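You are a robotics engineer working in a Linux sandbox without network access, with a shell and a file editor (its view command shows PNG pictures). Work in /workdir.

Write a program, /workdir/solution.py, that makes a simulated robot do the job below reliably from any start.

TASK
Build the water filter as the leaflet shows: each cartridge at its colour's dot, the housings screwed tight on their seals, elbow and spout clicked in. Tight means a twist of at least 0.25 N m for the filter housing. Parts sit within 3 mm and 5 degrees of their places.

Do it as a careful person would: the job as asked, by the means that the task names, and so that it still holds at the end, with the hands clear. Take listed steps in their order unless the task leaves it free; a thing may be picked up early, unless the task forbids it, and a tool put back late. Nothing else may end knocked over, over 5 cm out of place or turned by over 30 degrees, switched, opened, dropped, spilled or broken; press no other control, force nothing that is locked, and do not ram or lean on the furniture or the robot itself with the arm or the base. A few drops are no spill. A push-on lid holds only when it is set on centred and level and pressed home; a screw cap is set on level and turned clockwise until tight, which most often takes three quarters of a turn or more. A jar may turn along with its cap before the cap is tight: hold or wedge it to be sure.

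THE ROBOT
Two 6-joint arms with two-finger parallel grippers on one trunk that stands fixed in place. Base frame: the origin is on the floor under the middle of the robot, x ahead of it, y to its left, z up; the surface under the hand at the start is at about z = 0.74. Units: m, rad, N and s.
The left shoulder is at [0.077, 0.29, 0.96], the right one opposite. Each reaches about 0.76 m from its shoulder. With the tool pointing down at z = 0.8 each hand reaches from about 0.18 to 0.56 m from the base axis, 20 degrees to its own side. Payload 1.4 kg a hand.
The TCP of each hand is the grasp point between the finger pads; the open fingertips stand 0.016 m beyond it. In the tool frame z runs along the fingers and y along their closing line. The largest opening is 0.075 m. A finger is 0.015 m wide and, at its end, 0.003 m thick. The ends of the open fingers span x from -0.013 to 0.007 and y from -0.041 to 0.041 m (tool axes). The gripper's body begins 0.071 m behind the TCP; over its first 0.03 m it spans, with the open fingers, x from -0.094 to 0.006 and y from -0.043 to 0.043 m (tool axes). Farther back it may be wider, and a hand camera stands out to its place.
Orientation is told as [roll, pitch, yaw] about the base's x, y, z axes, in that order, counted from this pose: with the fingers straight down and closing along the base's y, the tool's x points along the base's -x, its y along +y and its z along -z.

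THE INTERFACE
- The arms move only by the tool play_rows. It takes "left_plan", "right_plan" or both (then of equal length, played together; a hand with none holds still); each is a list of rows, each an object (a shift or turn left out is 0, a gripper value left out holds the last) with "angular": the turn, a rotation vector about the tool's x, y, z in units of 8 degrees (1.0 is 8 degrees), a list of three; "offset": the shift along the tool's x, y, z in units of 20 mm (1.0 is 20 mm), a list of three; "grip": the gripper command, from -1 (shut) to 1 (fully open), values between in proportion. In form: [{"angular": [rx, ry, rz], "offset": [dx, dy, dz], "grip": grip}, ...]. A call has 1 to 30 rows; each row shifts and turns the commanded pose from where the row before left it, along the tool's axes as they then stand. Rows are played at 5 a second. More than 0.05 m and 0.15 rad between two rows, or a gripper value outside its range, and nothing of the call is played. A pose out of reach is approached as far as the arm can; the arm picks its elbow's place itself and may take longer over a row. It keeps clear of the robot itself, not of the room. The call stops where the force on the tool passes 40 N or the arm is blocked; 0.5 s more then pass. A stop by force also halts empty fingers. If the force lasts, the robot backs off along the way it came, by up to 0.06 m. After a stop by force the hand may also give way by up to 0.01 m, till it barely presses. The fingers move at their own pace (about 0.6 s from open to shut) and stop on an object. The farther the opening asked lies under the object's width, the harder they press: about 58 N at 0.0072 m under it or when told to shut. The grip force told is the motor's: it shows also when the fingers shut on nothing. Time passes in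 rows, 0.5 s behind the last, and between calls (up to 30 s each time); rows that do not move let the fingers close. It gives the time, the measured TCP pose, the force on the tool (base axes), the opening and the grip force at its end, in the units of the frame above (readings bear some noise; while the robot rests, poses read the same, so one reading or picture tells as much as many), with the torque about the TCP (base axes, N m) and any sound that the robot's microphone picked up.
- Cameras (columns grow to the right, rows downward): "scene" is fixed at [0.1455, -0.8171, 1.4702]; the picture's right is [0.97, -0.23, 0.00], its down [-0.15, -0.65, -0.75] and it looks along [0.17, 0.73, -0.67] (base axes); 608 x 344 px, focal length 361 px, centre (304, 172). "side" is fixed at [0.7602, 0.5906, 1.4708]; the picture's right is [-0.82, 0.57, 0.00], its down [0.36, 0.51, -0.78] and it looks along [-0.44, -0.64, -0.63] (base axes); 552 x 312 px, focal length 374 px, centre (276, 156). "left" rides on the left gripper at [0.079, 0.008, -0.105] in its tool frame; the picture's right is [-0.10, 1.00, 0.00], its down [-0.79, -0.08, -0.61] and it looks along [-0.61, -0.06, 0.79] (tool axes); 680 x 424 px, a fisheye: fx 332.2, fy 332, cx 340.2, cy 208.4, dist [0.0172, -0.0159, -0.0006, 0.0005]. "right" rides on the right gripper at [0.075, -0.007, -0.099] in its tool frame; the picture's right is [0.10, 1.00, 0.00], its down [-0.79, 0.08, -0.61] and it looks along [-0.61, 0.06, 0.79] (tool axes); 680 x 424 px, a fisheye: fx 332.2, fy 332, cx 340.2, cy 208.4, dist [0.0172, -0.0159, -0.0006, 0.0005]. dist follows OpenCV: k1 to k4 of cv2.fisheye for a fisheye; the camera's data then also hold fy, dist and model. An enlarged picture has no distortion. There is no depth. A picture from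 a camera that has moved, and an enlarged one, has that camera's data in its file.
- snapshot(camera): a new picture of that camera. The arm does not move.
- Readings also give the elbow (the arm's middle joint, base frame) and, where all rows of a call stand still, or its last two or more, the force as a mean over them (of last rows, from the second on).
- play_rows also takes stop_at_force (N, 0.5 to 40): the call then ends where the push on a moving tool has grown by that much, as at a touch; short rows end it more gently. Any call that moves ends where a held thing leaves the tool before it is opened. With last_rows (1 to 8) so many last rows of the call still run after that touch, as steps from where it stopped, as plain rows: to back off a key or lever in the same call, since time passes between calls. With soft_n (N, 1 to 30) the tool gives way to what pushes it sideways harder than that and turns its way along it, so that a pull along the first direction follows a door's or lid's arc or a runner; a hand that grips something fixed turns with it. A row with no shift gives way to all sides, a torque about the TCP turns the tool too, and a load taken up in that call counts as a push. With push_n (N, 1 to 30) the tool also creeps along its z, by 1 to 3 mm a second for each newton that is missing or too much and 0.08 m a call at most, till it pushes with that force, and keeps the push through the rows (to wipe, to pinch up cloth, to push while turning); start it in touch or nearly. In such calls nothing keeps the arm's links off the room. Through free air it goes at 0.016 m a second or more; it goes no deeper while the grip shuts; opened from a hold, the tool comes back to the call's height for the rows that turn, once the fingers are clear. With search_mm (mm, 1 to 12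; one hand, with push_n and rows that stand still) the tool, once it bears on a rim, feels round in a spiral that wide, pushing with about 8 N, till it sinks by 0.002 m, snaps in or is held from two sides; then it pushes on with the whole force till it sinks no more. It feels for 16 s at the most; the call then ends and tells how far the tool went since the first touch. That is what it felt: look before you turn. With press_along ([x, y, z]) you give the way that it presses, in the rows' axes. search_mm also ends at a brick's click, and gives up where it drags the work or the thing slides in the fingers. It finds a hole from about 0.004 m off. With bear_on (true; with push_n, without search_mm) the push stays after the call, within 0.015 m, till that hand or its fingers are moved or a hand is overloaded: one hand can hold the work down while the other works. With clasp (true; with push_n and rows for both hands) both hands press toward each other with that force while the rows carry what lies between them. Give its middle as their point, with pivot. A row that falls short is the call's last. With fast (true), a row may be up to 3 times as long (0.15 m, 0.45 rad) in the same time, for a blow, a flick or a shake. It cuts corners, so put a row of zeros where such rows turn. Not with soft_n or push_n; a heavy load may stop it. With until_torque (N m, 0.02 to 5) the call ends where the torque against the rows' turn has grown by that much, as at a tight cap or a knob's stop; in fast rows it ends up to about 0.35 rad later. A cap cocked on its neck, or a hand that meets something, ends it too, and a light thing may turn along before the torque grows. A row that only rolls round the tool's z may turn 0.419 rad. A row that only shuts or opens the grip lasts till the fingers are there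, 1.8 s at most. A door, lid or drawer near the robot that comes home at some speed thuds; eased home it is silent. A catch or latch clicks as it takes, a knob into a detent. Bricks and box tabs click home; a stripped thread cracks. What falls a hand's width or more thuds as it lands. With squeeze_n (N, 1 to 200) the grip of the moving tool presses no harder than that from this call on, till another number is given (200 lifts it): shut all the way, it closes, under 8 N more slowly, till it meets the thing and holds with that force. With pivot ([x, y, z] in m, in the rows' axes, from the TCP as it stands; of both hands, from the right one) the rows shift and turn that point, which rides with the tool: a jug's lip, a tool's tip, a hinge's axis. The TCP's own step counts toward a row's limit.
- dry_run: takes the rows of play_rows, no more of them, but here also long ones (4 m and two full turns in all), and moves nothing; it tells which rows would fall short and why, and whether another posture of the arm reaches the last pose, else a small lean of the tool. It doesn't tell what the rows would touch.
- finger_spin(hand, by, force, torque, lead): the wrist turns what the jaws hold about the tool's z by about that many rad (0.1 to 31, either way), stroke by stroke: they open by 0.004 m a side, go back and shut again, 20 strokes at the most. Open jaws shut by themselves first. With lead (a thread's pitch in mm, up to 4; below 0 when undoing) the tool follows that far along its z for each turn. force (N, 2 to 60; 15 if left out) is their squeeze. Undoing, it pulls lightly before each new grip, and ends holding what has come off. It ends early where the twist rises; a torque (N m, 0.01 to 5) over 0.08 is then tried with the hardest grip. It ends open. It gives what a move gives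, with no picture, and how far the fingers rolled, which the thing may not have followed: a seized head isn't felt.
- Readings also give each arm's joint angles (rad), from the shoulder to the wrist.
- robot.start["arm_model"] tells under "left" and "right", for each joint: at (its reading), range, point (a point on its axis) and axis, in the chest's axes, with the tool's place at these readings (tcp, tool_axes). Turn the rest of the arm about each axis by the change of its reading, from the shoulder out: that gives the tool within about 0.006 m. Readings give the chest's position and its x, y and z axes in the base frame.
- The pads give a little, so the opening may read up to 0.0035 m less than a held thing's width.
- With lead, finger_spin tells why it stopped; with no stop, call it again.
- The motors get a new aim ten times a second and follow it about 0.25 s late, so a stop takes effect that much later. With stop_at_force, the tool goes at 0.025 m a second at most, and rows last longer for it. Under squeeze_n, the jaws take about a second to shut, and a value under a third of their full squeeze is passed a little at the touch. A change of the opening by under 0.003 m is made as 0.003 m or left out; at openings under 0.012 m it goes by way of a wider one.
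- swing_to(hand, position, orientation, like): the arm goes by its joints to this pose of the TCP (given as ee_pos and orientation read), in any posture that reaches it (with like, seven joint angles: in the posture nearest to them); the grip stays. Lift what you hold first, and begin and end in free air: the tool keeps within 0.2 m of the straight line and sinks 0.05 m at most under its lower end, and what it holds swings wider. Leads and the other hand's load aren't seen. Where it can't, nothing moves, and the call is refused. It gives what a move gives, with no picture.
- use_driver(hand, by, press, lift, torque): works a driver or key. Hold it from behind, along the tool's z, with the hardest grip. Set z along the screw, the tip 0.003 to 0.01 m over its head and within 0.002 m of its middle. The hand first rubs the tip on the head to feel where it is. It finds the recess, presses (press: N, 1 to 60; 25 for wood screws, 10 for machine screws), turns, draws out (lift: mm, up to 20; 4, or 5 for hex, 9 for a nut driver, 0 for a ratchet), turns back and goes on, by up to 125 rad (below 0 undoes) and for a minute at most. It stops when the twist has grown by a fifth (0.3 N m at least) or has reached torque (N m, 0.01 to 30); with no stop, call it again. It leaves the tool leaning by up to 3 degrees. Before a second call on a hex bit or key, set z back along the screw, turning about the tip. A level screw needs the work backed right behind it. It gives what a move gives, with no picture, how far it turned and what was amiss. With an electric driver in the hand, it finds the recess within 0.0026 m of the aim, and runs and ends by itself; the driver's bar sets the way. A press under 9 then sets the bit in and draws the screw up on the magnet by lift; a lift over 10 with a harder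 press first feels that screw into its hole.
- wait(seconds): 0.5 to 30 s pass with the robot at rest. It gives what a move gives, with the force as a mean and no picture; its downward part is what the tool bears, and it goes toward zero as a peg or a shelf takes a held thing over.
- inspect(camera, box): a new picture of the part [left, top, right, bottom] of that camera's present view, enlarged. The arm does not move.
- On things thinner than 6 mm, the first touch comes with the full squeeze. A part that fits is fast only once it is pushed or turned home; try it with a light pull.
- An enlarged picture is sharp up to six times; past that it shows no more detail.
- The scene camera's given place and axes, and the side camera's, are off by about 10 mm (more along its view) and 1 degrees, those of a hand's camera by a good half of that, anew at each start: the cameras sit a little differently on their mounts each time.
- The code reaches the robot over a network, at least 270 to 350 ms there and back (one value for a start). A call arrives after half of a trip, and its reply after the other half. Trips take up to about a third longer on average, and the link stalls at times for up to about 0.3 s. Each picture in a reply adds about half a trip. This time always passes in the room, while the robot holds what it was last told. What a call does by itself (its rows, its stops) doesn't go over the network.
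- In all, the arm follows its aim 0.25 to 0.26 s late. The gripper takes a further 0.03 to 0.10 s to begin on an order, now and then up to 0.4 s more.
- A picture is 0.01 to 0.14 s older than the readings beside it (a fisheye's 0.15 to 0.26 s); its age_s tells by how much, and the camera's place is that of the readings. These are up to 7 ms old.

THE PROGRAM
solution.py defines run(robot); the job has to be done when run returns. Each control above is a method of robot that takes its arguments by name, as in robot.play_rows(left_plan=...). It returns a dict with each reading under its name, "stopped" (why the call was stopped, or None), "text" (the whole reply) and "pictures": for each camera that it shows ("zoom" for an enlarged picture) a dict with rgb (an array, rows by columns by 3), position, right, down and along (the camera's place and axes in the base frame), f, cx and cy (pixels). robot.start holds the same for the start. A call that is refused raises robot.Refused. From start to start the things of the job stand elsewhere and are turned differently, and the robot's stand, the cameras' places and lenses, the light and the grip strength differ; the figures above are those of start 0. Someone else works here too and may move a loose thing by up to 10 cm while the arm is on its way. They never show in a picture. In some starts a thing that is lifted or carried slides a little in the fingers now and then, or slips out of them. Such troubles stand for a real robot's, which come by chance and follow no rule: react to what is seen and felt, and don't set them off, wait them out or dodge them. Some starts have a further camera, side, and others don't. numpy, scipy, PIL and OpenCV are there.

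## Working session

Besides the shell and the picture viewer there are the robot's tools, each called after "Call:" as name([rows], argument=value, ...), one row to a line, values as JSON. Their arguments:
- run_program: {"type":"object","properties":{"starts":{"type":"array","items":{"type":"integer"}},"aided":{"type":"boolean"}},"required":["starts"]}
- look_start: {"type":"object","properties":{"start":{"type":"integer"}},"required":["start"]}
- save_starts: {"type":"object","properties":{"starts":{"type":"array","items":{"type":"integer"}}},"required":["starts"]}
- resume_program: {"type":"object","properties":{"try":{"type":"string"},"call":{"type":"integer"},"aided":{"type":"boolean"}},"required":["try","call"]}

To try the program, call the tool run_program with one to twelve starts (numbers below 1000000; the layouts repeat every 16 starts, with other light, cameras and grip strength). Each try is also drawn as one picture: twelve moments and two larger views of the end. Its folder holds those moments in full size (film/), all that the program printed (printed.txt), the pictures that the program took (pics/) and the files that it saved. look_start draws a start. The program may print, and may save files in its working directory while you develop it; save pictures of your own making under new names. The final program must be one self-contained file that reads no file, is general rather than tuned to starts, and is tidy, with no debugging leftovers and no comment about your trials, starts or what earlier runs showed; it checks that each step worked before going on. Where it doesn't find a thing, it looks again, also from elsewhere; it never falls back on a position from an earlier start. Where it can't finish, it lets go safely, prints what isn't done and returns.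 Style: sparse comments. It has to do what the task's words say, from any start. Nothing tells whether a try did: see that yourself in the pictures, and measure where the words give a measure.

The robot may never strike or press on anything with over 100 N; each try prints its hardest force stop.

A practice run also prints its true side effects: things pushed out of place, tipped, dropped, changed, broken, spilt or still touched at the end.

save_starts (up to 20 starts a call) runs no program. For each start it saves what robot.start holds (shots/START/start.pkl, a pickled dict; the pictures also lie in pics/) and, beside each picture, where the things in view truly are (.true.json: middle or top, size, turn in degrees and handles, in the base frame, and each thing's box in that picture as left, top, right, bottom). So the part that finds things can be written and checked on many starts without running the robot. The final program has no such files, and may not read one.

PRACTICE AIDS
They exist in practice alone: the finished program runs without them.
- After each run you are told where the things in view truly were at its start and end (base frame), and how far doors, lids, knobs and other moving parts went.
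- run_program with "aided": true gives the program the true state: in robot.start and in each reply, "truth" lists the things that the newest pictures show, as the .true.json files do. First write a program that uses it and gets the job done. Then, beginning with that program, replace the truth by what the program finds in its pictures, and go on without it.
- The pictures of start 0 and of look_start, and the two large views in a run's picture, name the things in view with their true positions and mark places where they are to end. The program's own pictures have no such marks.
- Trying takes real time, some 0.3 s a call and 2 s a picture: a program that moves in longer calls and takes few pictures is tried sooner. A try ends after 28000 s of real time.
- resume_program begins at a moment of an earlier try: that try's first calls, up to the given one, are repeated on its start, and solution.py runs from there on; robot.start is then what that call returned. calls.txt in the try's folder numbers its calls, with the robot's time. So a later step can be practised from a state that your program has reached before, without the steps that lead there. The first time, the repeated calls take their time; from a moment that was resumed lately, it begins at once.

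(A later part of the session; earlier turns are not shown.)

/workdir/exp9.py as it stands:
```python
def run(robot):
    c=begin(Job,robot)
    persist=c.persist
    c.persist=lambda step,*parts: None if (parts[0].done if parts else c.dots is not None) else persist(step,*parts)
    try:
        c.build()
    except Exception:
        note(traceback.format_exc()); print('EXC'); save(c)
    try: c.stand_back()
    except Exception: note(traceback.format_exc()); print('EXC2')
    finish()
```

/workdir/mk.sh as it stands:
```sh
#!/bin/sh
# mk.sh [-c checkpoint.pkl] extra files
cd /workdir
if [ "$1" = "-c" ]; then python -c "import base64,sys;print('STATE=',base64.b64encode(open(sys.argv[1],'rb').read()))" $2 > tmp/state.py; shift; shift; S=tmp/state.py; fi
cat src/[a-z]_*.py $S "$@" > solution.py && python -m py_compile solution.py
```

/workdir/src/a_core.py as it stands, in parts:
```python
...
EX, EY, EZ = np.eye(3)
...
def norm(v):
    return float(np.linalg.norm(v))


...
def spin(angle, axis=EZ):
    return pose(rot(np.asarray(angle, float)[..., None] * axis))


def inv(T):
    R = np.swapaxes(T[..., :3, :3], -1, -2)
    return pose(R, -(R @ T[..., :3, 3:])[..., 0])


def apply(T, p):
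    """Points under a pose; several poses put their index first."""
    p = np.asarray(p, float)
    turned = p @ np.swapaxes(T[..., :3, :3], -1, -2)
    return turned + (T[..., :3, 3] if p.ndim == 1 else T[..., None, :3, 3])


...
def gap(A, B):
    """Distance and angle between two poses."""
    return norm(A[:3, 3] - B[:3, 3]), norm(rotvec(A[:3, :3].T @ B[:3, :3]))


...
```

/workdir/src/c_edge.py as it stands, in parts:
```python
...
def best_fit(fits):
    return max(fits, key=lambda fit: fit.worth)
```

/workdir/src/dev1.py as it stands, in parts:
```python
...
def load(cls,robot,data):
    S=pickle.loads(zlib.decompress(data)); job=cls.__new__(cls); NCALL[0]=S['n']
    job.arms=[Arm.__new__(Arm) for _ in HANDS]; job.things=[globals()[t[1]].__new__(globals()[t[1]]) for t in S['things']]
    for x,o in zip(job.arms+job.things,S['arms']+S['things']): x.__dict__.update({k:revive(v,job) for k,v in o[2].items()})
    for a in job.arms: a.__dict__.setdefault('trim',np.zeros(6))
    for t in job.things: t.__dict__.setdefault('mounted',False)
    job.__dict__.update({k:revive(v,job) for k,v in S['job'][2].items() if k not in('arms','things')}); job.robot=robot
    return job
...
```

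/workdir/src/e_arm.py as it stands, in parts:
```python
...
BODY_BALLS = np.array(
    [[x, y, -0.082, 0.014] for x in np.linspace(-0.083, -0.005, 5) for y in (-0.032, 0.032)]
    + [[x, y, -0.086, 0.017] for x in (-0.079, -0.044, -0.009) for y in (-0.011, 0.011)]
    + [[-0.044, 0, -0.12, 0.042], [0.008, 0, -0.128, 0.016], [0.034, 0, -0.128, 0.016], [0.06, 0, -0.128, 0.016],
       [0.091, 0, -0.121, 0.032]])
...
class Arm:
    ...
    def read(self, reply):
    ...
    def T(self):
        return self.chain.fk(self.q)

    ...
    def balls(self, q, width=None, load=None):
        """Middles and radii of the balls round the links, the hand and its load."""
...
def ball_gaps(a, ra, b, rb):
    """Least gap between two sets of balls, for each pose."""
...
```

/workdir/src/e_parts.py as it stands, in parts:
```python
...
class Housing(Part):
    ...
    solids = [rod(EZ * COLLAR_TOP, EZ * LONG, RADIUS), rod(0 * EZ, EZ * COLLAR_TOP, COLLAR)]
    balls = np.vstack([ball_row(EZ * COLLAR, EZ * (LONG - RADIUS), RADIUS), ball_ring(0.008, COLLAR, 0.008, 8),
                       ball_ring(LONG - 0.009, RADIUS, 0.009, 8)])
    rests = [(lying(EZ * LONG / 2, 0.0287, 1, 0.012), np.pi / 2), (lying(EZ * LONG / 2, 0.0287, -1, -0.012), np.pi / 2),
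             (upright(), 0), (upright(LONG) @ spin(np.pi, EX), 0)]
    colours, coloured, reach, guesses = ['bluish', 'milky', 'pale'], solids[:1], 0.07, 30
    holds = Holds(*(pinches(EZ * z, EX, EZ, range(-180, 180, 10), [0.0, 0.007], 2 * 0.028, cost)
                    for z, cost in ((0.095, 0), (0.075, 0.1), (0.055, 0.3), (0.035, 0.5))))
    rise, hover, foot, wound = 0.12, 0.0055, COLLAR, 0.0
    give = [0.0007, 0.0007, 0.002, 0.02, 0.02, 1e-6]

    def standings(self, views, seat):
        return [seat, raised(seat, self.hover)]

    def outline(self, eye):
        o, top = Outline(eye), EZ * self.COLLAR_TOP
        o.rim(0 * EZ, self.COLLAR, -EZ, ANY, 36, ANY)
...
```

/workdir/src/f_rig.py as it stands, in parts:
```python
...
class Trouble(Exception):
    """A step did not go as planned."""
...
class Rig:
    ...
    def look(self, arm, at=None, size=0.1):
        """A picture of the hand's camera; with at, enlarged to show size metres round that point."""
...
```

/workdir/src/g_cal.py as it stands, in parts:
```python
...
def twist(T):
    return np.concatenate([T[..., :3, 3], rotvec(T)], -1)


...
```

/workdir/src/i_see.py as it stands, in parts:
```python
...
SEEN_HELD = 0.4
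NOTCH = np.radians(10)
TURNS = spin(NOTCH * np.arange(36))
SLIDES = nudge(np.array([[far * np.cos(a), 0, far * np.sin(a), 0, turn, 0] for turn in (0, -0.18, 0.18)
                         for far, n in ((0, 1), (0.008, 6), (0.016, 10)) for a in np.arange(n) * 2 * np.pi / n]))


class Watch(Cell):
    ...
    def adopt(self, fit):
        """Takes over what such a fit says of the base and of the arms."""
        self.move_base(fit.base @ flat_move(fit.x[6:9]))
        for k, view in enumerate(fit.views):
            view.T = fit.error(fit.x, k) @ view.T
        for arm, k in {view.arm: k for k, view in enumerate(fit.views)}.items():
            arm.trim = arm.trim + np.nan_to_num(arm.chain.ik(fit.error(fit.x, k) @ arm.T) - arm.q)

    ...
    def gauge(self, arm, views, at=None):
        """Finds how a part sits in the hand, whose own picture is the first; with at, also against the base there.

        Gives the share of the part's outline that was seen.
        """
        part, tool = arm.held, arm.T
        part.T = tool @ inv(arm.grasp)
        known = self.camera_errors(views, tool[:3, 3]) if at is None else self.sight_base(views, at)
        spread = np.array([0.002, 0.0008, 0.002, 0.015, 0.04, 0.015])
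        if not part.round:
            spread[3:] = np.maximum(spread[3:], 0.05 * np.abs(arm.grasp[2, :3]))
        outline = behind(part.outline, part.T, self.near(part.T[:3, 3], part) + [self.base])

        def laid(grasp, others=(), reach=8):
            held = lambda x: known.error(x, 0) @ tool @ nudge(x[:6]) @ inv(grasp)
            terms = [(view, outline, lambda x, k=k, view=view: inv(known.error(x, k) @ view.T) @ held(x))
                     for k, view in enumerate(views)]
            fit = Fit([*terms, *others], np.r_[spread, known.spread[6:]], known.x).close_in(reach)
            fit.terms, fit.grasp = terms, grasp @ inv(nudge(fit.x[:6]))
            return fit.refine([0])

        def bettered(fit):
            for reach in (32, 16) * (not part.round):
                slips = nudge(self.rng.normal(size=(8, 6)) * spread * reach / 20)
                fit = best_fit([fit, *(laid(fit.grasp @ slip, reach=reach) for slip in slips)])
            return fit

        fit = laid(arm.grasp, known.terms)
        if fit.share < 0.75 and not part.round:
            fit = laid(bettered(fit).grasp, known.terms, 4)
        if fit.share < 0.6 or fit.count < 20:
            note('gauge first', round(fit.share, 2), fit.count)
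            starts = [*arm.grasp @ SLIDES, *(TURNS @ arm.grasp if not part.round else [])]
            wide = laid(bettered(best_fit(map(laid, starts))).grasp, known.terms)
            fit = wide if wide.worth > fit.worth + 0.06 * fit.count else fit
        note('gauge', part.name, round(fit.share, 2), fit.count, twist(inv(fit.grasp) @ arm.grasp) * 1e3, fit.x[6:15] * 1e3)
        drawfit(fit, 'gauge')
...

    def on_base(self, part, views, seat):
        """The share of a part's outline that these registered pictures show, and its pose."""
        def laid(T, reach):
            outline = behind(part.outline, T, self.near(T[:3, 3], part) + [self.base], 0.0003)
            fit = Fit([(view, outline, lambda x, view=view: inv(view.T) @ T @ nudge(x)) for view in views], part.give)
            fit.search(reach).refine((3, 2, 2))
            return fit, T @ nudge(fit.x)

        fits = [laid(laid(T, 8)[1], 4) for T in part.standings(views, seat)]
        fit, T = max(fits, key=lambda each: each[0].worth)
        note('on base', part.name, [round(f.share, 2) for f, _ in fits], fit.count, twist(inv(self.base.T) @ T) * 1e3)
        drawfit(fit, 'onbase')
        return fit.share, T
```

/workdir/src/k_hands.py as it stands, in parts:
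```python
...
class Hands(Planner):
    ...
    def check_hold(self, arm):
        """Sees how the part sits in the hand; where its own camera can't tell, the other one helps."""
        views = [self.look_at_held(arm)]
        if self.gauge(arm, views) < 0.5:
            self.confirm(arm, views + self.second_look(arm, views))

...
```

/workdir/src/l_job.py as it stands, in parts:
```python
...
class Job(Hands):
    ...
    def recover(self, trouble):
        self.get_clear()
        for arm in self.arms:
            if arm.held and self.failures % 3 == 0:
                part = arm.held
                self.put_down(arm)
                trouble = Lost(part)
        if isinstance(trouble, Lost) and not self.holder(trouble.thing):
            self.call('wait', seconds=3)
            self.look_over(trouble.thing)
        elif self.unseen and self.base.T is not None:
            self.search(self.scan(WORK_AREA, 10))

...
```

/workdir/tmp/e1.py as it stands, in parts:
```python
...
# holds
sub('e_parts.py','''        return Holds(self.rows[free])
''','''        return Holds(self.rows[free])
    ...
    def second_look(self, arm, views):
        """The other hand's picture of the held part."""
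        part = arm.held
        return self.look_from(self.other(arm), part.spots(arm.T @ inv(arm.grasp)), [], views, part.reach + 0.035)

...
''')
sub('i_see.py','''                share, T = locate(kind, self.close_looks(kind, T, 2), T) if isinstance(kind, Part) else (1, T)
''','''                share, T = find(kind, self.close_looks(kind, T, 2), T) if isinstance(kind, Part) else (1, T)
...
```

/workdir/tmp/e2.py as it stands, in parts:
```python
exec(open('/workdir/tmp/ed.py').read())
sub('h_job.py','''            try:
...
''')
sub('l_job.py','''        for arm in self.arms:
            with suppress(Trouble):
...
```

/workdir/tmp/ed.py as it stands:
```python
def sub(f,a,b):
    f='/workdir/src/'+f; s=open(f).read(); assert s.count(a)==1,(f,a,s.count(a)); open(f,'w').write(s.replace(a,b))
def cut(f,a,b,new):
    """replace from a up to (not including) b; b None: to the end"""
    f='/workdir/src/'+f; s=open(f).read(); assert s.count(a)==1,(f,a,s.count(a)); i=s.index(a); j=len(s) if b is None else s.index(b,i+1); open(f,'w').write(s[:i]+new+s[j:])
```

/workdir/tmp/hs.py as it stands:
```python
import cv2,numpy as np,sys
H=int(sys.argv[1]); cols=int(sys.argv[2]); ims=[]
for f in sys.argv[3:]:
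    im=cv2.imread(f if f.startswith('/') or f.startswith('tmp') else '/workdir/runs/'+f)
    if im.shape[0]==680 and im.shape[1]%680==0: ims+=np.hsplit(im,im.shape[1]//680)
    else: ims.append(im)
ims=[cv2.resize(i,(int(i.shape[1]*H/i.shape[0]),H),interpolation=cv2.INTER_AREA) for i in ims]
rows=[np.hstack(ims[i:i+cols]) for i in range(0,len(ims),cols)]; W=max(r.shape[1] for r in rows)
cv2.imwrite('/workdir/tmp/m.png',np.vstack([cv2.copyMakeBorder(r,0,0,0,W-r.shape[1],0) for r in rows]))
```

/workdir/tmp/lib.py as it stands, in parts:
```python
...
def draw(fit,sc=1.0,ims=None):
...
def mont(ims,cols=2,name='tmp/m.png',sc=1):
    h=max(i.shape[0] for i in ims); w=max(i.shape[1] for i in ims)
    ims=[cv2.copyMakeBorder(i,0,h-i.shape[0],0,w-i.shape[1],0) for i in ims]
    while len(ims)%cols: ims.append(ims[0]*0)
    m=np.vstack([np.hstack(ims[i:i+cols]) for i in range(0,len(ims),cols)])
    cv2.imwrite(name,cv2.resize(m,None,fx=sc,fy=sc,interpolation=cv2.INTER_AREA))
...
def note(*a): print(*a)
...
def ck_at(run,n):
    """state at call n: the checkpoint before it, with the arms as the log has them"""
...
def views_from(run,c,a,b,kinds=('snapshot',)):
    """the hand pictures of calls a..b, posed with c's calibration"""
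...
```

```bash
cd /workdir && ls runs/057_start77 | grep -E "^f(39|40|41)" ; ls runs/057_start80 | grep -E "^f(30|31|32)"; python tmp/hs.py 400 3 runs/057_start77/f399_gauge.jpg runs/057_start77/f405_gauge.jpg runs/057_start77/f411_gauge.jpg runs/057_start80/f301_gauge.jpg runs/057_start80/f309_gauge.jpg runs/057_start80/f317_gauge.jpg; cat tmp/tr.py; python tmp/tr.py runs/057_start77 housing 395 425 | cut -c1-220;  python tmp/tr.py runs/057_start80 housing 296 330 | cut -c1-220
```

```text
f399_gauge.jpg
f405_gauge.jpg
f411_gauge.jpg
f417_gauge.jpg
f301_gauge.jpg
f309_gauge.jpg
f317_gauge.jpg
f325_gauge.jpg
import pickle,sys,numpy as np
run,name,a,b=sys.argv[1],sys.argv[2],int(sys.argv[3]),int(sys.argv[4])
last=None
for l in pickle.load(open('runs/'+run+'/log.pkl','rb')):
    if a<=l['n']<=b and l['name'] in('inspect','snapshot'):
        t=[(np.round(np.array(x['centre'])*1e3).astype(int).tolist(),x.get('yaw')) for x in l['r'].get('truth') or [] if name in x['name']]
        if t and t!=last: print(l['n'],l['k'].get('camera'),t); last=t[ WARN:0@0.009] global loadsave.cpp:275 findDecoder imread_('/workdir/runs/runs/057_start77/f399_gauge.jpg'): can't open/read file: check file path/integrity
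Traceback (most recent call last):
  File "/workdir/tmp/hs.py", line 5, in <module>
    if im.shape[0]==680 and im.shape[1]%680==0: ims+=np.hsplit(im,im.shape[1]//680)
       ^^^^^^^^
AttributeError: 'NoneType' object has no attribute 'shape'
Traceback (most recent call last):
  File "/workdir/tmp/tr.py", line 4, in <module>
    for l in pickle.load(open('runs/'+run+'/log.pkl','rb')):
                         ~~~~^^^^^^^^^^^^^^^^^^^^^^^^^^^^^
FileNotFoundError: [Errno 2] No such file or directory: 'runs/runs/057_start77/log.pkl'
Traceback (most recent call last):
  File "/workdir/tmp/tr.py", line 4, in <module>
    for l in pickle.load(open('runs/'+run+'/log.pkl','rb')):
                         ~~~~^^^^^^^^^^^^^^^^^^^^^^^^^^^^^
FileNotFoundError: [Errno 2] No such file or directory: 'runs/runs/057_start80/log.pkl'
```

View /workdir/tmp/m.png

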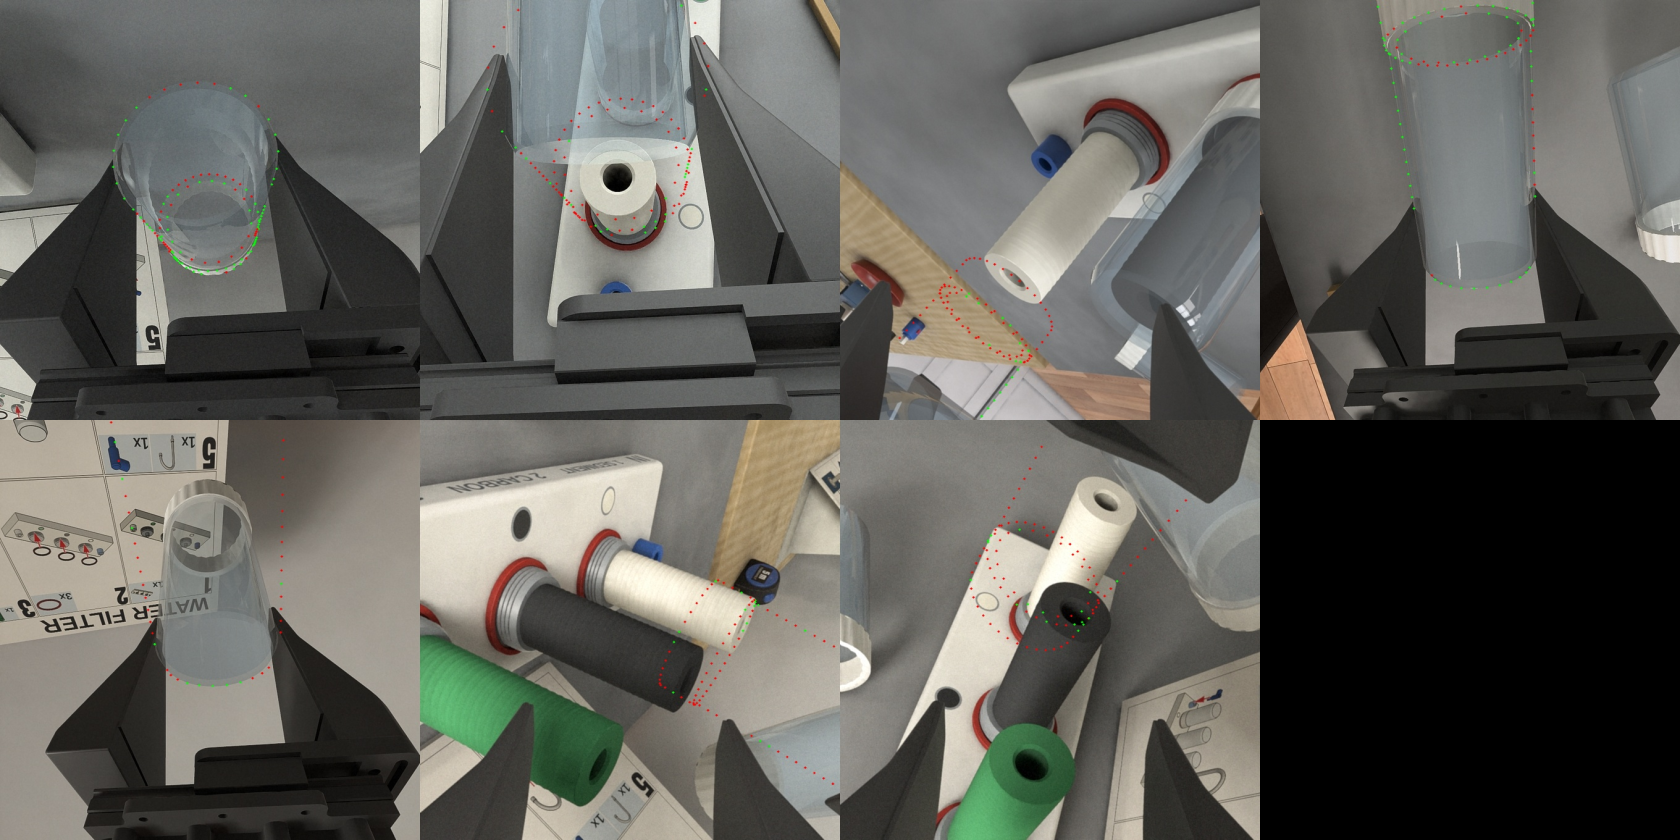

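```bash
cd /workdir && python tmp/tr.py 057_start77 housing 388 425 | cut -c1-220;  python tmp/tr.py 057_start80 housing 294 335 | cut -c1-220; cat > tmp/c1.py <<'E'
exec(open('tmp/lib.py').read())
for run,a,b in (('runs/057_start77',395,408),('runs/057_start80',298,312)):
    for l in pickle.load(open(run+'/log.pkl','rb')):
        if a<=l['n']<=b:
            r=l['r']
            print(l['n'],l['name'],l['k'], r.get('time_s'), r.get('left_gripper_width'),r.get('left_grasp_force'), r.get('left_ee_pos'), r.get('left_orientation'), r.get('left_force'), r.get('heard'))
E
python tmp/c1.py | cut -c1-260
```

```text
390 left [([289, 207, 769], -152.0), ([485, -19, 832], 155.0), ([583, 237, 769], 169.0)]
399 left [([289, 207, 769], -152.0), ([485, -19, 832], 155.0), ([577, 237, 789], -16.0)]
403 left [([289, 207, 769], -152.0), ([485, -19, 832], 155.0), ([506, 25, 987], -24.0)]
405 right [([289, 207, 769], -152.0), ([485, -19, 832], 155.0), ([506, 24, 987], -24.0)]
409 left [([289, 207, 769], -152.0), ([485, -19, 832], 155.0), ([506, 24, 990], -26.0)]
415 left [([289, 207, 769], -152.0), ([485, -19, 832], 155.0), ([504, 25, 987], -26.0)]
417 right [([289, 207, 769], -152.0), ([485, -19, 832], 155.0), ([503, 26, 985], -25.0)]
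296 left [([292, 150, 769], -91.0), ([327, 360, 769], 28.0), ([426, 126, 769], 106.0)]
301 left [([294, 149, 796], 169.0), ([327, 360, 769], 28.0), ([426, 126, 769], 106.0)]
305 left [([602, 85, 957], 151.0), ([327, 360, 769], 28.0), ([426, 126, 769], 106.0)]
309 right [([602, 85, 958], 151.0), ([327, 360, 769], 28.0), ([426, 126, 769], 106.0)]
313 left [([606, 74, 964], 141.0), ([327, 360, 769], 28.0), ([426, 126, 769], 106.0)]
317 right [([606, 75, 963], 141.0), ([327, 360, 769], 28.0), ([426, 126, 769], 106.0)]
321 left [([604, 79, 964], 151.0), ([327, 360, 769], 28.0), ([426, 126, 769], 106.0)]
323 right [([604, 79, 965], 151.0), ([327, 360, 769], 28.0), ([426, 126, 769], 106.0)]
325 right [([604, 80, 965], 151.0), ([327, 360, 769], 28.0), ([426, 126, 769], 106.0)]
395 play_rows {'left_plan': 4} 823.3 0.0718 0.1 [0.5492, 0.2399, 0.7727] [0.021, -0.568, -0.203] [-4.8, 1.2, 1.4] None
396 play_rows {'left_plan': 4} 824.9 0.0718 0.1 [0.5476, 0.241, 0.7703] [0.026, -0.558, -0.202] [-4.5, 1.7, 1.9] None
397 play_rows {'left_plan': 1, 'squeeze_n': 40} 827.0 0.0552 34.2 [0.5482, 0.2394, 0.7702] [0.03, -0.559, -0.203] [-3.8, 0.6, 1.0] None
398 play_rows {'left_plan': 3} 828.5 0.0552 34.3 [0.5418, 0.2398, 0.793] [0.03, -0.534, -0.201] [1.0, 0.8, -3.4] None
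399 inspect {'camera': 'left', 'box': [189, 64, 520, 395]} None None None None None None None
400 play_rows {'right_plan': 22} 837.4 0.0552 33.9 [0.5428, 0.2393, 0.794] [0.03, -0.538, -0.201] [0.0, 1.7, -3.1] None
401 play_rows {'left_plan': 26} 843.9 0.0554 30.6 [0.5086, 0.0634, 0.9918] [-0.098, 1.004, 1.34] [-6.4, 0.7, -1.7] None
402 play_rows {'left_plan': 1} 844.9 0.0554 30.3 [0.5096, 0.0627, 0.9922] [-0.077, 1.014, 1.36] [-7.5, -0.2, -1.7] None
403 inspect {'camera': 'left', 'box': [239, 143, 490, 393]} None None None None None None None
404 play_rows {'right_plan': 23} 850.9 0.0554 29.9 [0.5096, 0.0624, 0.9923] [-0.078, 1.014, 1.358] [-6.8, 1.2, -1.6] None
405 inspect {'camera': 'right', 'box': [225, 24, 449, 248]} None None None None None None None
406 play_rows {'left_plan': 1} 859.7 0.0554 30.1 [0.5098, 0.0617, 0.9927] [-0.078, 1.014, 1.358] [-5.6, -0.1, -2.2] None
407 play_rows {'left_plan': 2} 861.4 0.0554 29.8 [0.5085, 0.0644, 0.9949] [-0.068, 1.024, 1.365] [0.9, -0.9, -1.1] None
408 play_rows {'left_plan': 1} 862.5 0.0554 30.7 [0.5098, 0.0647, 0.9939] [-0.076, 1.024, 1.362] [-9.8, -2.6, -2.4] None
298 play_rows {'left_plan': 5} 641.5 0.0719 0.2 [0.2848, 0.1124, 0.7661] [0.185, 0.328, -1.494] [0.1, 0.2, 2.8] None
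299 play_rows {'left_plan': 1, 'squeeze_n': 40} 643.4 0.0558 34.6 [0.2856, 0.1136, 0.7663] [0.187, 0.33, -1.492] [-1.3, 0.8, 1.4] None
300 play_rows {'left_plan': 3} 644.8 0.0558 34.6 [0.2878, 0.1119, 0.7949] [0.194, 0.319, -1.489] [0.1, 0.6, -3.2] None
301 inspect {'camera': 'left', 'box': [153, 0, 533, 380]} None None None None None None None
302 play_rows {'right_plan': 23} 651.1 0.0558 33.9 [0.2882, 0.1117, 0.7954] [0.194, 0.318, -1.489] [0.2, -1.4, -3.3] None
303 play_rows {'left_plan': 23} 656.7 0.0564 33.7 [0.5675, 0.0746, 0.9905] [-0.096, -1.204, 0.37] [-0.5, -0.1, 0.0] None
304 play_rows {'left_plan': 1} 657.7 0.0558 30.3 [0.5674, 0.075, 0.9905] [-0.108, -1.208, 0.382] [6.8, -5.3, -0.8] None
305 inspect {'camera': 'left', 'box': [153, 0, 533, 380]} None None None None None None None
306 play_rows {'right_plan': 21} 663.3 0.0558 34.6 [0.5678, 0.0755, 0.9906] [-0.108, -1.208, 0.384] [3.8, -3.7, -1.1] None
307 inspect {'camera': 'right', 'box': [223, 17, 455, 249]} None None None None None None None
308 play_rows {'right_plan': 13} 667.4 0.0558 33.8 [0.5678, 0.0756, 0.9908] [-0.108, -1.208, 0.384] [3.1, -3.0, -1.1] None
309 inspect {'camera': 'right', 'box': [231, 28, 446, 243]} None None None None None None None
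310 play_rows {'left_plan': 1} 679.2 0.0558 34.1 [0.567, 0.0766, 0.9921] [-0.1, -1.204, 0.375] [-4.1, 3.0, -5.1] None
311 play_rows {'left_plan': 6} 681.7 0.0558 34.4 [0.57, 0.0719, 1.0016] [-0.128, -1.227, 0.22] [2.9, -3.2, 1.9] None
312 play_rows {'left_plan': 1} 682.8 0.0558 34.4 [0.5703, 0.0713, 0.9966] [-0.161, -1.222, 0.257] [-0.9, -0.2, 0.6] None
```

```bash
cd /workdir && cat tmp/g3.py; cat tmp/hs.py; for r in 048 049 057; do grep -h "gauge housing" runs/${r}_start*/note.txt | awk '{print $4}' ; done | sort -n | uniq -c | awk '{printf "%s:%s ",$2,$1}'; echo; grep -h "gauge housing" runs/0{48,49,57}_start*/note.txt | sed 's/\[ */[/g' | awk '{v=$10; if (v>40||v<-40) print}' | cut -c1-120
```

```text
# reference fits: many starts, best by likelihood
import os
exec(open('tmp/g2.py').read().split("if __name__")[0])
ims=[]
for nm in sys.argv[1].split():
    c,a,X,V=case(nm); at=apply(c.base.T@X,.02*EZ)
    known=c.register(V,at); print(nm,'base',round(known.share,2),known.count,end=' ')
    c.adopt(known); known=c.register(V,at); part=c.spout; tool=a.T; part.T=c.base.T@X
    outline = behind(part.outline, part.T, c.near(part.T[:3, 3], part) + [c.base])
    spread = np.array([0.002, 0.0008, 0.002, 0.04, 0.04, 0.04])
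    def laid(grasp,others,r):
        held = lambda x: known.error(x, 0) @ tool @ nudge(x[:6]) @ inv(grasp)
        terms = [(view, outline, lambda x, k=k, view=view: inv(known.error(x, k) @ view.T) @ held(x)) for k, view in enumerate(V)]
        fit = Fit(terms + others, np.r_[spread, known.spread[6:]], known.x)
        for q in r: fit.search(q)
        fit.refine((3, 2)); fit.terms, fit.grasp = terms, grasp @ inv(nudge(fit.x[:6])); fit.P=inv(fit.base@flat_move(fit.x[6:9]))@held(fit.x) if 0 else inv(known.base@flat_move(fit.x[6:9]))@held(fit.x)
        return fit.refine([0])
    rng=np.random.default_rng(0); g0=inv(c.base.T@X)@a.T; F=[]
    for k in range(24):
        g=spin(rng.normal()*.02)@g0@nudge(rng.normal(size=6)*[.003,.0005,.003,.01,.05,.01]*(k>0))
        f=laid(g,[],(24,8,4) if k%2 else (8,4)); F.append(f)
    L=lambda f:f.count*(f.share-.35)
    f=max(F,key=L); f=laid(f.grasp,known.terms,(4,))
    print(round(f.share,2),f.count,(twist(inv(X)@f.P)*1e3).round(1),np.round(sorted(L(x) for x in F)[::-4]),flush=True)
    pickle.dump(f.P,open(f'tmp/gc/{nm}.ref','wb')); ims+=draw(f,.5)[:2]
mont(ims,6,'tmp/m%s.png'%os.environ.get('K',''))
import cv2,numpy as np,sys
H=int(sys.argv[1]); cols=int(sys.argv[2]); ims=[]
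for f in sys.argv[3:]:
    im=cv2.imread(f if f.startswith('/') or f.startswith('tmp') else '/workdir/runs/'+f)
    if im.shape[0]==680 and im.shape[1]%680==0: ims+=np.hsplit(im,im.shape[1]//680)
    else: ims.append(im)
ims=[cv2.resize(i,(int(i.shape[1]*H/i.shape[0]),H),interpolation=cv2.INTER_AREA) for i in ims]
rows=[np.hstack(ims[i:i+cols]) for i in range(0,len(ims),cols)]; W=max(r.shape[1] for r in rows)
cv2.imwrite('/workdir/tmp/m.png',np.vstack([cv2.copyMakeBorder(r,0,0,0,W-r.shape[1],0) for r in rows]))
0.16:2 0.19:2 0.2:1 0.21:1 0.31:1 0.49:1 0.5:3 0.51:2 0.52:1 0.53:3 0.54:2 0.55:3 0.57:5 0.58:4 0.59:1 0.6:8 0.61:9 0.62:5 0.63:12 0.64:12 0.65:15 0.66:14 0.67:15 0.68:12 0.69:9 0.7:23 0.71:20 0.72:19 0.73:22 0.74:11 0.75:19 0.76:16 0.77:11 0.78:6 0.79:11 0.8:8 0.81:9 0.82:10 0.83:6 0.84:7 0.85:5 0.86:5 0.87:4 0.88:2 0.89:1 0.91:2 0.92:1 0.93:1 0.94:1 0.96:1 0.97:1 0.98:1 
[343] gauge housing 0.66 245 [0.3189   0.8348  -0.847   -0.3217 -69.9718   1.3118] [0.2589 -1.3039 -4.545   1.1479 -1.94
[511] gauge housing 0.69 209 [1.8404 -0.8038 -3.072  -0.9661 61.1362 -5.3763] [1.6562 -0.8379  0.4525  0.7232 -1.1009 -0
[496] gauge housing 0.65 252 [0.7703   0.6653  -0.3096  -0.5502 -47.7229   5.0988] [-1.1411  0.8815 -1.5612  0.4973 -0.8
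[274] gauge housing 0.87 256 [3.0468  0.4352 -2.474   0.4714 43.9127 -1.2342] [-0.2536  0.1968 -1.3789  0.7491 -1.0675  
[558] gauge housing 0.67 92 [0.2372   0.0256   0.2238   0.1285 -40.0574   0.3597] [0.  0.  0.  0.  0. -0. -0.  0.  0.]
[373] gauge housing 0.7 188 [-1.0405  0.2627 -0.6276  2.0438 47.8788  3.1429] [0.0176  0.8735 -1.7357 -0.0491 -0.0784  0
[297] gauge housing 0.81 261 [2.1533  -0.4571  -1.4333   0.9612 -43.0232  -3.6095] [0.204   0.1285 -0.5576 -1.1966 -1.87
[395] gauge housing 0.73 246 [4.1425   0.3114  -6.2613  -1.6641 -74.6069   4.9385] [0.1337  0.2287  0.7921  1.8337  1.33
[444] gauge housing 0.67 241 [0.6638  -0.768    0.3793  -0.7311 -62.7409  -0.2534] [-0.1539  0.4008  1.0011  0.4655 -0.3
[582] gauge housing 0.31 73 [-10.0069  -0.9017   0.7661  -2.4848 201.4315   1.2727] [0.  0.  0. -0. -0. -0.  0. -0. -0.]
[590] gauge housing 0.65 53 [-0.409    0.2165   1.3471  -7.5506 -54.1374  -6.6876] [0.      0.      0.      0.5242 -0.51
[309] gauge housing 0.2 228 [17.9816  -0.012   -2.5329  -2.1535 136.8332   6.1881] [0.9621  0.9008 -1.4986 -0.2962  0.29
[647] gauge housing 0.75 292 [0.2867  -0.5841   1.1839  -0.5119 -60.0952  -0.0315] [0.7385  0.2719  0.6165 -1.004  -1.23
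```

```bash
cd /workdir && cp -r src tmp/src_bak7 && python - <<'E'
exec(open('tmp/ed.py').read())
sub('i_see.py',"""for far, n in ((0, 1), (0.008, 6), (0.016, 10)) for a in np.arange(n) * 2 * np.pi / n]))
""","""for far, n in ((0, 1), (0.008, 6), (0.016, 10)) for a in np.arange(n) * 2 * np.pi / n]))
SWINGS = spin(NOTCH * np.arange(36), EY)
""")
cut('i_see.py',"        fit = laid(arm.grasp, known.terms)\n","    def on_base","""        def widened(fit, starts, least=0.0):
            wide = laid(bettered(best_fit(map(laid, starts))).grasp, known.terms)
            return wide if wide.share > least and wide.worth > fit.worth + 0.06 * fit.count else fit

        fit = laid(before, known.terms)
        if fit.share < 0.75 and not part.round:
            fit = laid(bettered(fit).grasp, known.terms, 4)
        if fit.share < 0.6 or fit.count < 20:
            note('gauge first', round(fit.share, 2), fit.count)
            fit = widened(fit, [*before @ SLIDES, *(TURNS @ before if not part.round else [])])
        if fit.share < 0.47 and at is None:
            note('gauge second', round(fit.share, 2), fit.count)
            fit = widened(fit, best_fit(laid(grasp, reach=16) for grasp in before @ SWINGS).grasp @ SLIDES, 0.5)
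        note('gauge', part.name, round(fit.share, 2), fit.count, twist(inv(fit.grasp) @ arm.grasp) * 1e3, fit.x[6:15] * 1e3)
        drawfit(fit, 'gauge')
        share = fit.share * min(1, fit.count / 30)
        if share >= SEEN_HELD:
            known.x, arm.grasp = fit.x, fit.grasp
        self.adopt(known)
        part.T = arm.T @ inv(arm.grasp)
        if gap(before, arm.grasp)[1] > 0.3:
            raise Trouble(f'the {part.name} has swung in the fingers')
        return share

""")
sub('i_see.py',"        part, tool = arm.held, arm.T\n        part.T = tool @ inv(arm.grasp)","        part, tool, before = arm.held, arm.T, arm.grasp\n        part.T = tool @ inv(before)")
sub('l_job.py',"""        for arm in self.arms:
            if arm.held and self.failures % 3 == 0:
""","""        for arm in self.arms:
            if arm.held:
                with suppress(Trouble):
                    self.check_hold(arm)
            if arm.held and self.failures % 3 == 0:
""")
sub('e_parts.py',"    rise, hover, foot, wound = 0.12, 0.0055, COLLAR, 0.0","    squeeze, rise, hover, foot, wound = 55, 0.12, 0.0055, COLLAR, 0.0")
E
cat > tmp/c2.py <<'E'
exec(open('tmp/lib.py').read())
def drawfit(fit,name): IMS.extend(draw(fit,.6))
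IMS=[]
for run,n0,ns in (('runs/057_start77',397,(403,409,415)),('runs/057_start80',299,(305,313,321))):
    c=ck_at(run,n0); a=c.left
    part=min(c.housings,key=lambda h:norm(apply(h.T,h.middle)-a.T[:3,3]))
    V=views_from(run,c,n0+2,n0+2,('inspect',))
    g=inv(part.T)@a.T
    # nearest nominal hold
    H=(TURNS[:,None]@part.holds.poses).reshape(-1,4,4); 
    d=[ (gap(h,g)[0]*30+gap(h,g)[1]) for h in H]; print(run,min(d),g[:3,3])
    g0=g
    for n in ns:
        c=ck_at(run,n); a=c.left; part=min(c.housings,key=lambda h:norm(h.T[:3,3]-part.T[:3,3])) if n==ns[0] else c.housings[kk]
        kk=c.housings.index(part); a.held,a.grasp,a.span=part,g0,.056
        V=views_from(run,c,n,n,('inspect',)); t=time.time()
        try: print(c.gauge(a,V))
        except Trouble as e: print(e)
        tr=[x['centre'] for x in V[0].truth if 'housing' in x['name']]
        print(n,round(time.time()-t,1),'s', (min(tr,key=lambda p:norm(p-apply(part.T,part.middle)))-apply(part.T,part.middle))*1e3)
mont(IMS,3)
E
python tmp/c2.py | cut -c1-170
```

```text
runs/057_start77 0.03573865648505642 [0.0002 0.0013 0.0953]
gauge first 0.22 112
gauge second 0.22 112
gauge housing 0.69 42 [    3.0318     1.1248   -14.5267     4.2958 -2211.9294    -4.4755] [ 0.  0.  0.  0. -0. -0.  0. -0. -0.]
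the housing has swung in the fingers
403 9.3 s [ -8.9511 -86.0555 -38.9634]
gauge first 0.19 113
gauge second 0.26 50
gauge housing 0.6 47 [    2.0931     1.0162    -6.2751     4.9494 -2209.569     -6.0298] [ 0.  0.  0.  0.  0.  0. -0. -0. -0.]
the housing has swung in the fingers
409 11.0 s [ -8.4063 -82.9527 -32.0645]
gauge first 0.14 105
gauge second 0.24 60
gauge housing 0.7 42 [    3.0397     1.1117   -15.1153     4.2509 -2212.1647    -4.5009] [ 0.  0.  0.  0.  0. -0.  0. -0.  0.]
the housing has swung in the fingers
415 9.0 s [-10.0283 -90.4168 -39.0489]
runs/057_start80 0.09665307243086516 [ 0.0001 -0.0002  0.0913]
gauge first 0.12 98
gauge second 0.34 78
gauge housing 0.72 121 [   4.3628   -0.7153   10.4974   19.1238 -949.5608  -17.3267] [ 0.  0.  0. -0.  0.  0. -0. -0. -0.]
the housing has swung in the fingers
305 10.6 s [ 7.8024  0.0929 -1.1288]
gauge first 0.14 97
gauge second 0.29 103
gauge housing 0.61 120 [   4.7774   -0.8225   11.8413   18.7961 -957.0359  -17.2904] [0. 0. 0. 0. 0. 0. 0. 0. 0.]
the housing has swung in the fingers
313 8.7 s [ 6.2196 -0.9845  1.0018]
gauge first 0.14 97
gauge second 0.46 44
gauge housing 0.69 119 [   4.8643   -0.7358   11.7399   15.6343 -958.3714  -14.2684] [ 0.  0.  0. -0.  0.  0.  0. -0.  0.]
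the housing has swung in the fingers
321 9.5 s [ 6.6004 -1.2792  0.7658]
```

```bash
cd /workdir && python - <<'E'
exec(open('tmp/ed.py').read())
sub('l_job.py',"""                with suppress(Trouble):
                    self.check_hold(arm)
            if arm.held and""","""                views = [self.look(arm)]
                with suppress(Trouble):
                    self.gauge(arm, views + self.second_look(arm, views))
            if arm.held and""")
E
sed -i "s/V=views_from(run,c,n,n,('inspect',)); t=time.time()/V=views_from(run,c,n,n+2,('inspect',)); t=time.time()/" tmp/c2.py; python tmp/c2.py | cut -c1-170
```

```text
runs/057_start77 0.03573865648505642 [0.0002 0.0013 0.0953]
gauge first 0.18 207
gauge second 0.23 141
gauge housing 0.69 42 [    3.0323     1.1251   -14.526      4.292  -2211.9129    -4.4688] [ 0.  0.  0.  0.  0.  0. -0. -0. -0.]
the housing has swung in the fingers
403 18.6 s [ -8.951  -86.055  -38.9631]
gauge first 0.18 207
gauge second 0.18 207
gauge housing 0.93 33 [  -2.2987    1.065     9.925   -34.999  1690.9835   -6.2129] [ 0.      0.      0.      0.0384 -0.0724 -0.496   0.2903 -0.0495  0.0348]
the housing has swung in the fingers
409 17.4 s [ 1.5161 -6.0973 -0.5327]
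gauge first 0.19 201
gauge second 0.21 132
gauge housing 0.7 42 [    3.0397     1.1117   -15.1153     4.2509 -2212.1647    -4.5009] [ 0.  0.  0.  0.  0. -0.  0. -0.  0.]
the housing has swung in the fingers
415 17.2 s [-10.0283 -90.4168 -39.0489]
runs/057_start80 0.09665307243086516 [ 0.0001 -0.0002  0.0913]
gauge first 0.1 156
gauge second 0.29 118
gauge housing 0.7 160 [   4.5126   -0.7214   10.4956   18.8717 -951.8376  -17.4107] [ 0.      0.      0.     -0.442   0.1946 -0.3822  0.0464 -0.0747  0.0181]
the housing has swung in the fingers
305 17.9 s [ 8.2518 -0.1005 -0.6694]
gauge first 0.14 193
gauge second 0.22 141
gauge housing 0.65 183 [   4.9069   -0.8393   11.6827   18.8376 -958.4081  -16.7721] [ 0.      0.      0.     -0.4668  0.2958  0.1918  0.1054  0.1512  0.1526]
the housing has swung in the fingers
313 17.0 s [ 6.8565 -1.2655  0.8452]
gauge first 0.15 193
gauge second 0.24 155
gauge housing 0.7 181 [   4.8573   -0.726    11.6497   15.9846 -957.7435  -14.3152] [ 0.      0.      0.     -0.3395  0.1876  0.2037  0.07    0.0923  0.1193]
the housing has swung in the fingers
321 17.2 s [ 7.0347 -1.4483  0.5429]
```

View /workdir/tmp/m.png

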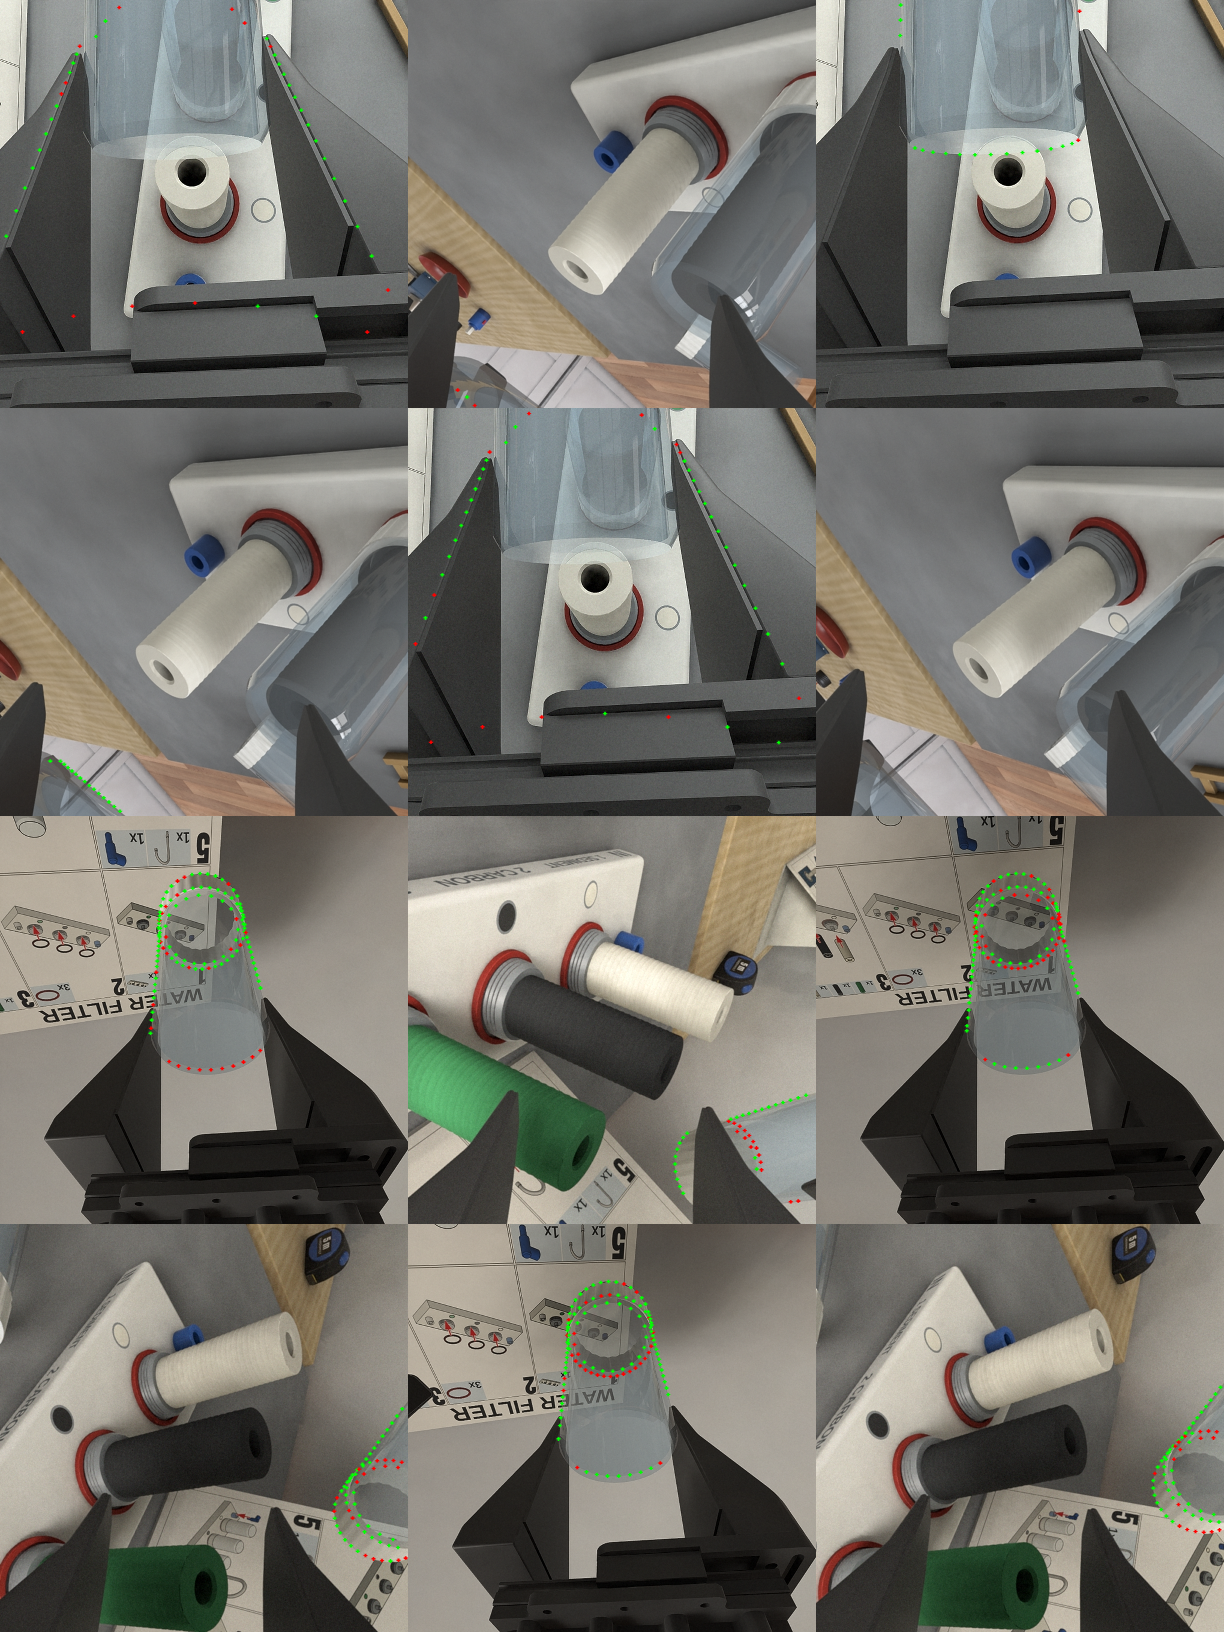

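```bash
cd /workdir && python - <<'E'
exec(open('tmp/ed.py').read())
sub('i_see.py',"""            fit = widened(fit, best_fit(laid(grasp, reach=16) for grasp in before @ SWINGS).grasp @ SLIDES, 0.5)
""","""            swings = before @ SWINGS
            room = ball_gaps(apply(inv(swings), part.balls[:, :3]), part.balls[:, 3], BODY_BALLS[:, :3], BODY_BALLS[:, 3])
            fit = widened(fit, best_fit(laid(grasp, reach=16) for grasp in swings[room > -0.01]).grasp @ SLIDES, 0.5)
""")
E
python tmp/c2.py | cut -c1-170 | grep -v "^gauge [fs]"
```

```text
runs/057_start77 0.03573865648505642 [0.0002 0.0013 0.0953]
gauge housing 0.68 35 [  -2.7749    1.1914   10.6503  -12.4511 1693.7193   -4.5298] [ 0.      0.      0.     -0.2217 -0.0877 -0.2317  0.3116 -0.0209  0.0397]
the housing has swung in the fingers
403 14.5 s [ 1.5378 -2.5739 -1.1128]
gauge housing 0.93 33 [  -2.2987    1.065     9.925   -34.999  1690.9835   -6.2129] [ 0.      0.      0.      0.0384 -0.0724 -0.496   0.2903 -0.0495  0.0348]
the housing has swung in the fingers
409 15.0 s [ 1.5161 -6.0973 -0.5327]
gauge housing 0.66 34 [   4.4589    0.7004   24.3466   -6.6402 1681.7539   -2.2186] [ 0.      0.      0.      0.0018  0.0119  0.0729 -0.0094  0.0013 -0.0006]
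the housing has swung in the fingers
415 15.4 s [ 1.2039  9.3917 -1.0238]
runs/057_start80 0.09665307243086516 [ 0.0001 -0.0002  0.0913]
gauge housing 0.7 160 [   4.5126   -0.7214   10.4956   18.8717 -951.8376  -17.4107] [ 0.      0.      0.     -0.442   0.1946 -0.3822  0.0464 -0.0747  0.0181]
the housing has swung in the fingers
305 17.3 s [ 8.2518 -0.1005 -0.6694]
gauge housing 0.65 183 [   4.9069   -0.8393   11.6827   18.8376 -958.4081  -16.7721] [ 0.      0.      0.     -0.4668  0.2958  0.1918  0.1054  0.1512  0.1526]
the housing has swung in the fingers
313 16.1 s [ 6.8565 -1.2655  0.8452]
gauge housing 0.7 181 [   4.8573   -0.726    11.6497   15.9846 -957.7435  -14.3152] [ 0.      0.      0.     -0.3395  0.1876  0.2037  0.07    0.0923  0.1193]
the housing has swung in the fingers
321 16.5 s [ 7.0347 -1.4483  0.5429]
```

```bash
cd /workdir && sh mk.sh src/dev1.py exp9.py
```

```text
(no output)
```

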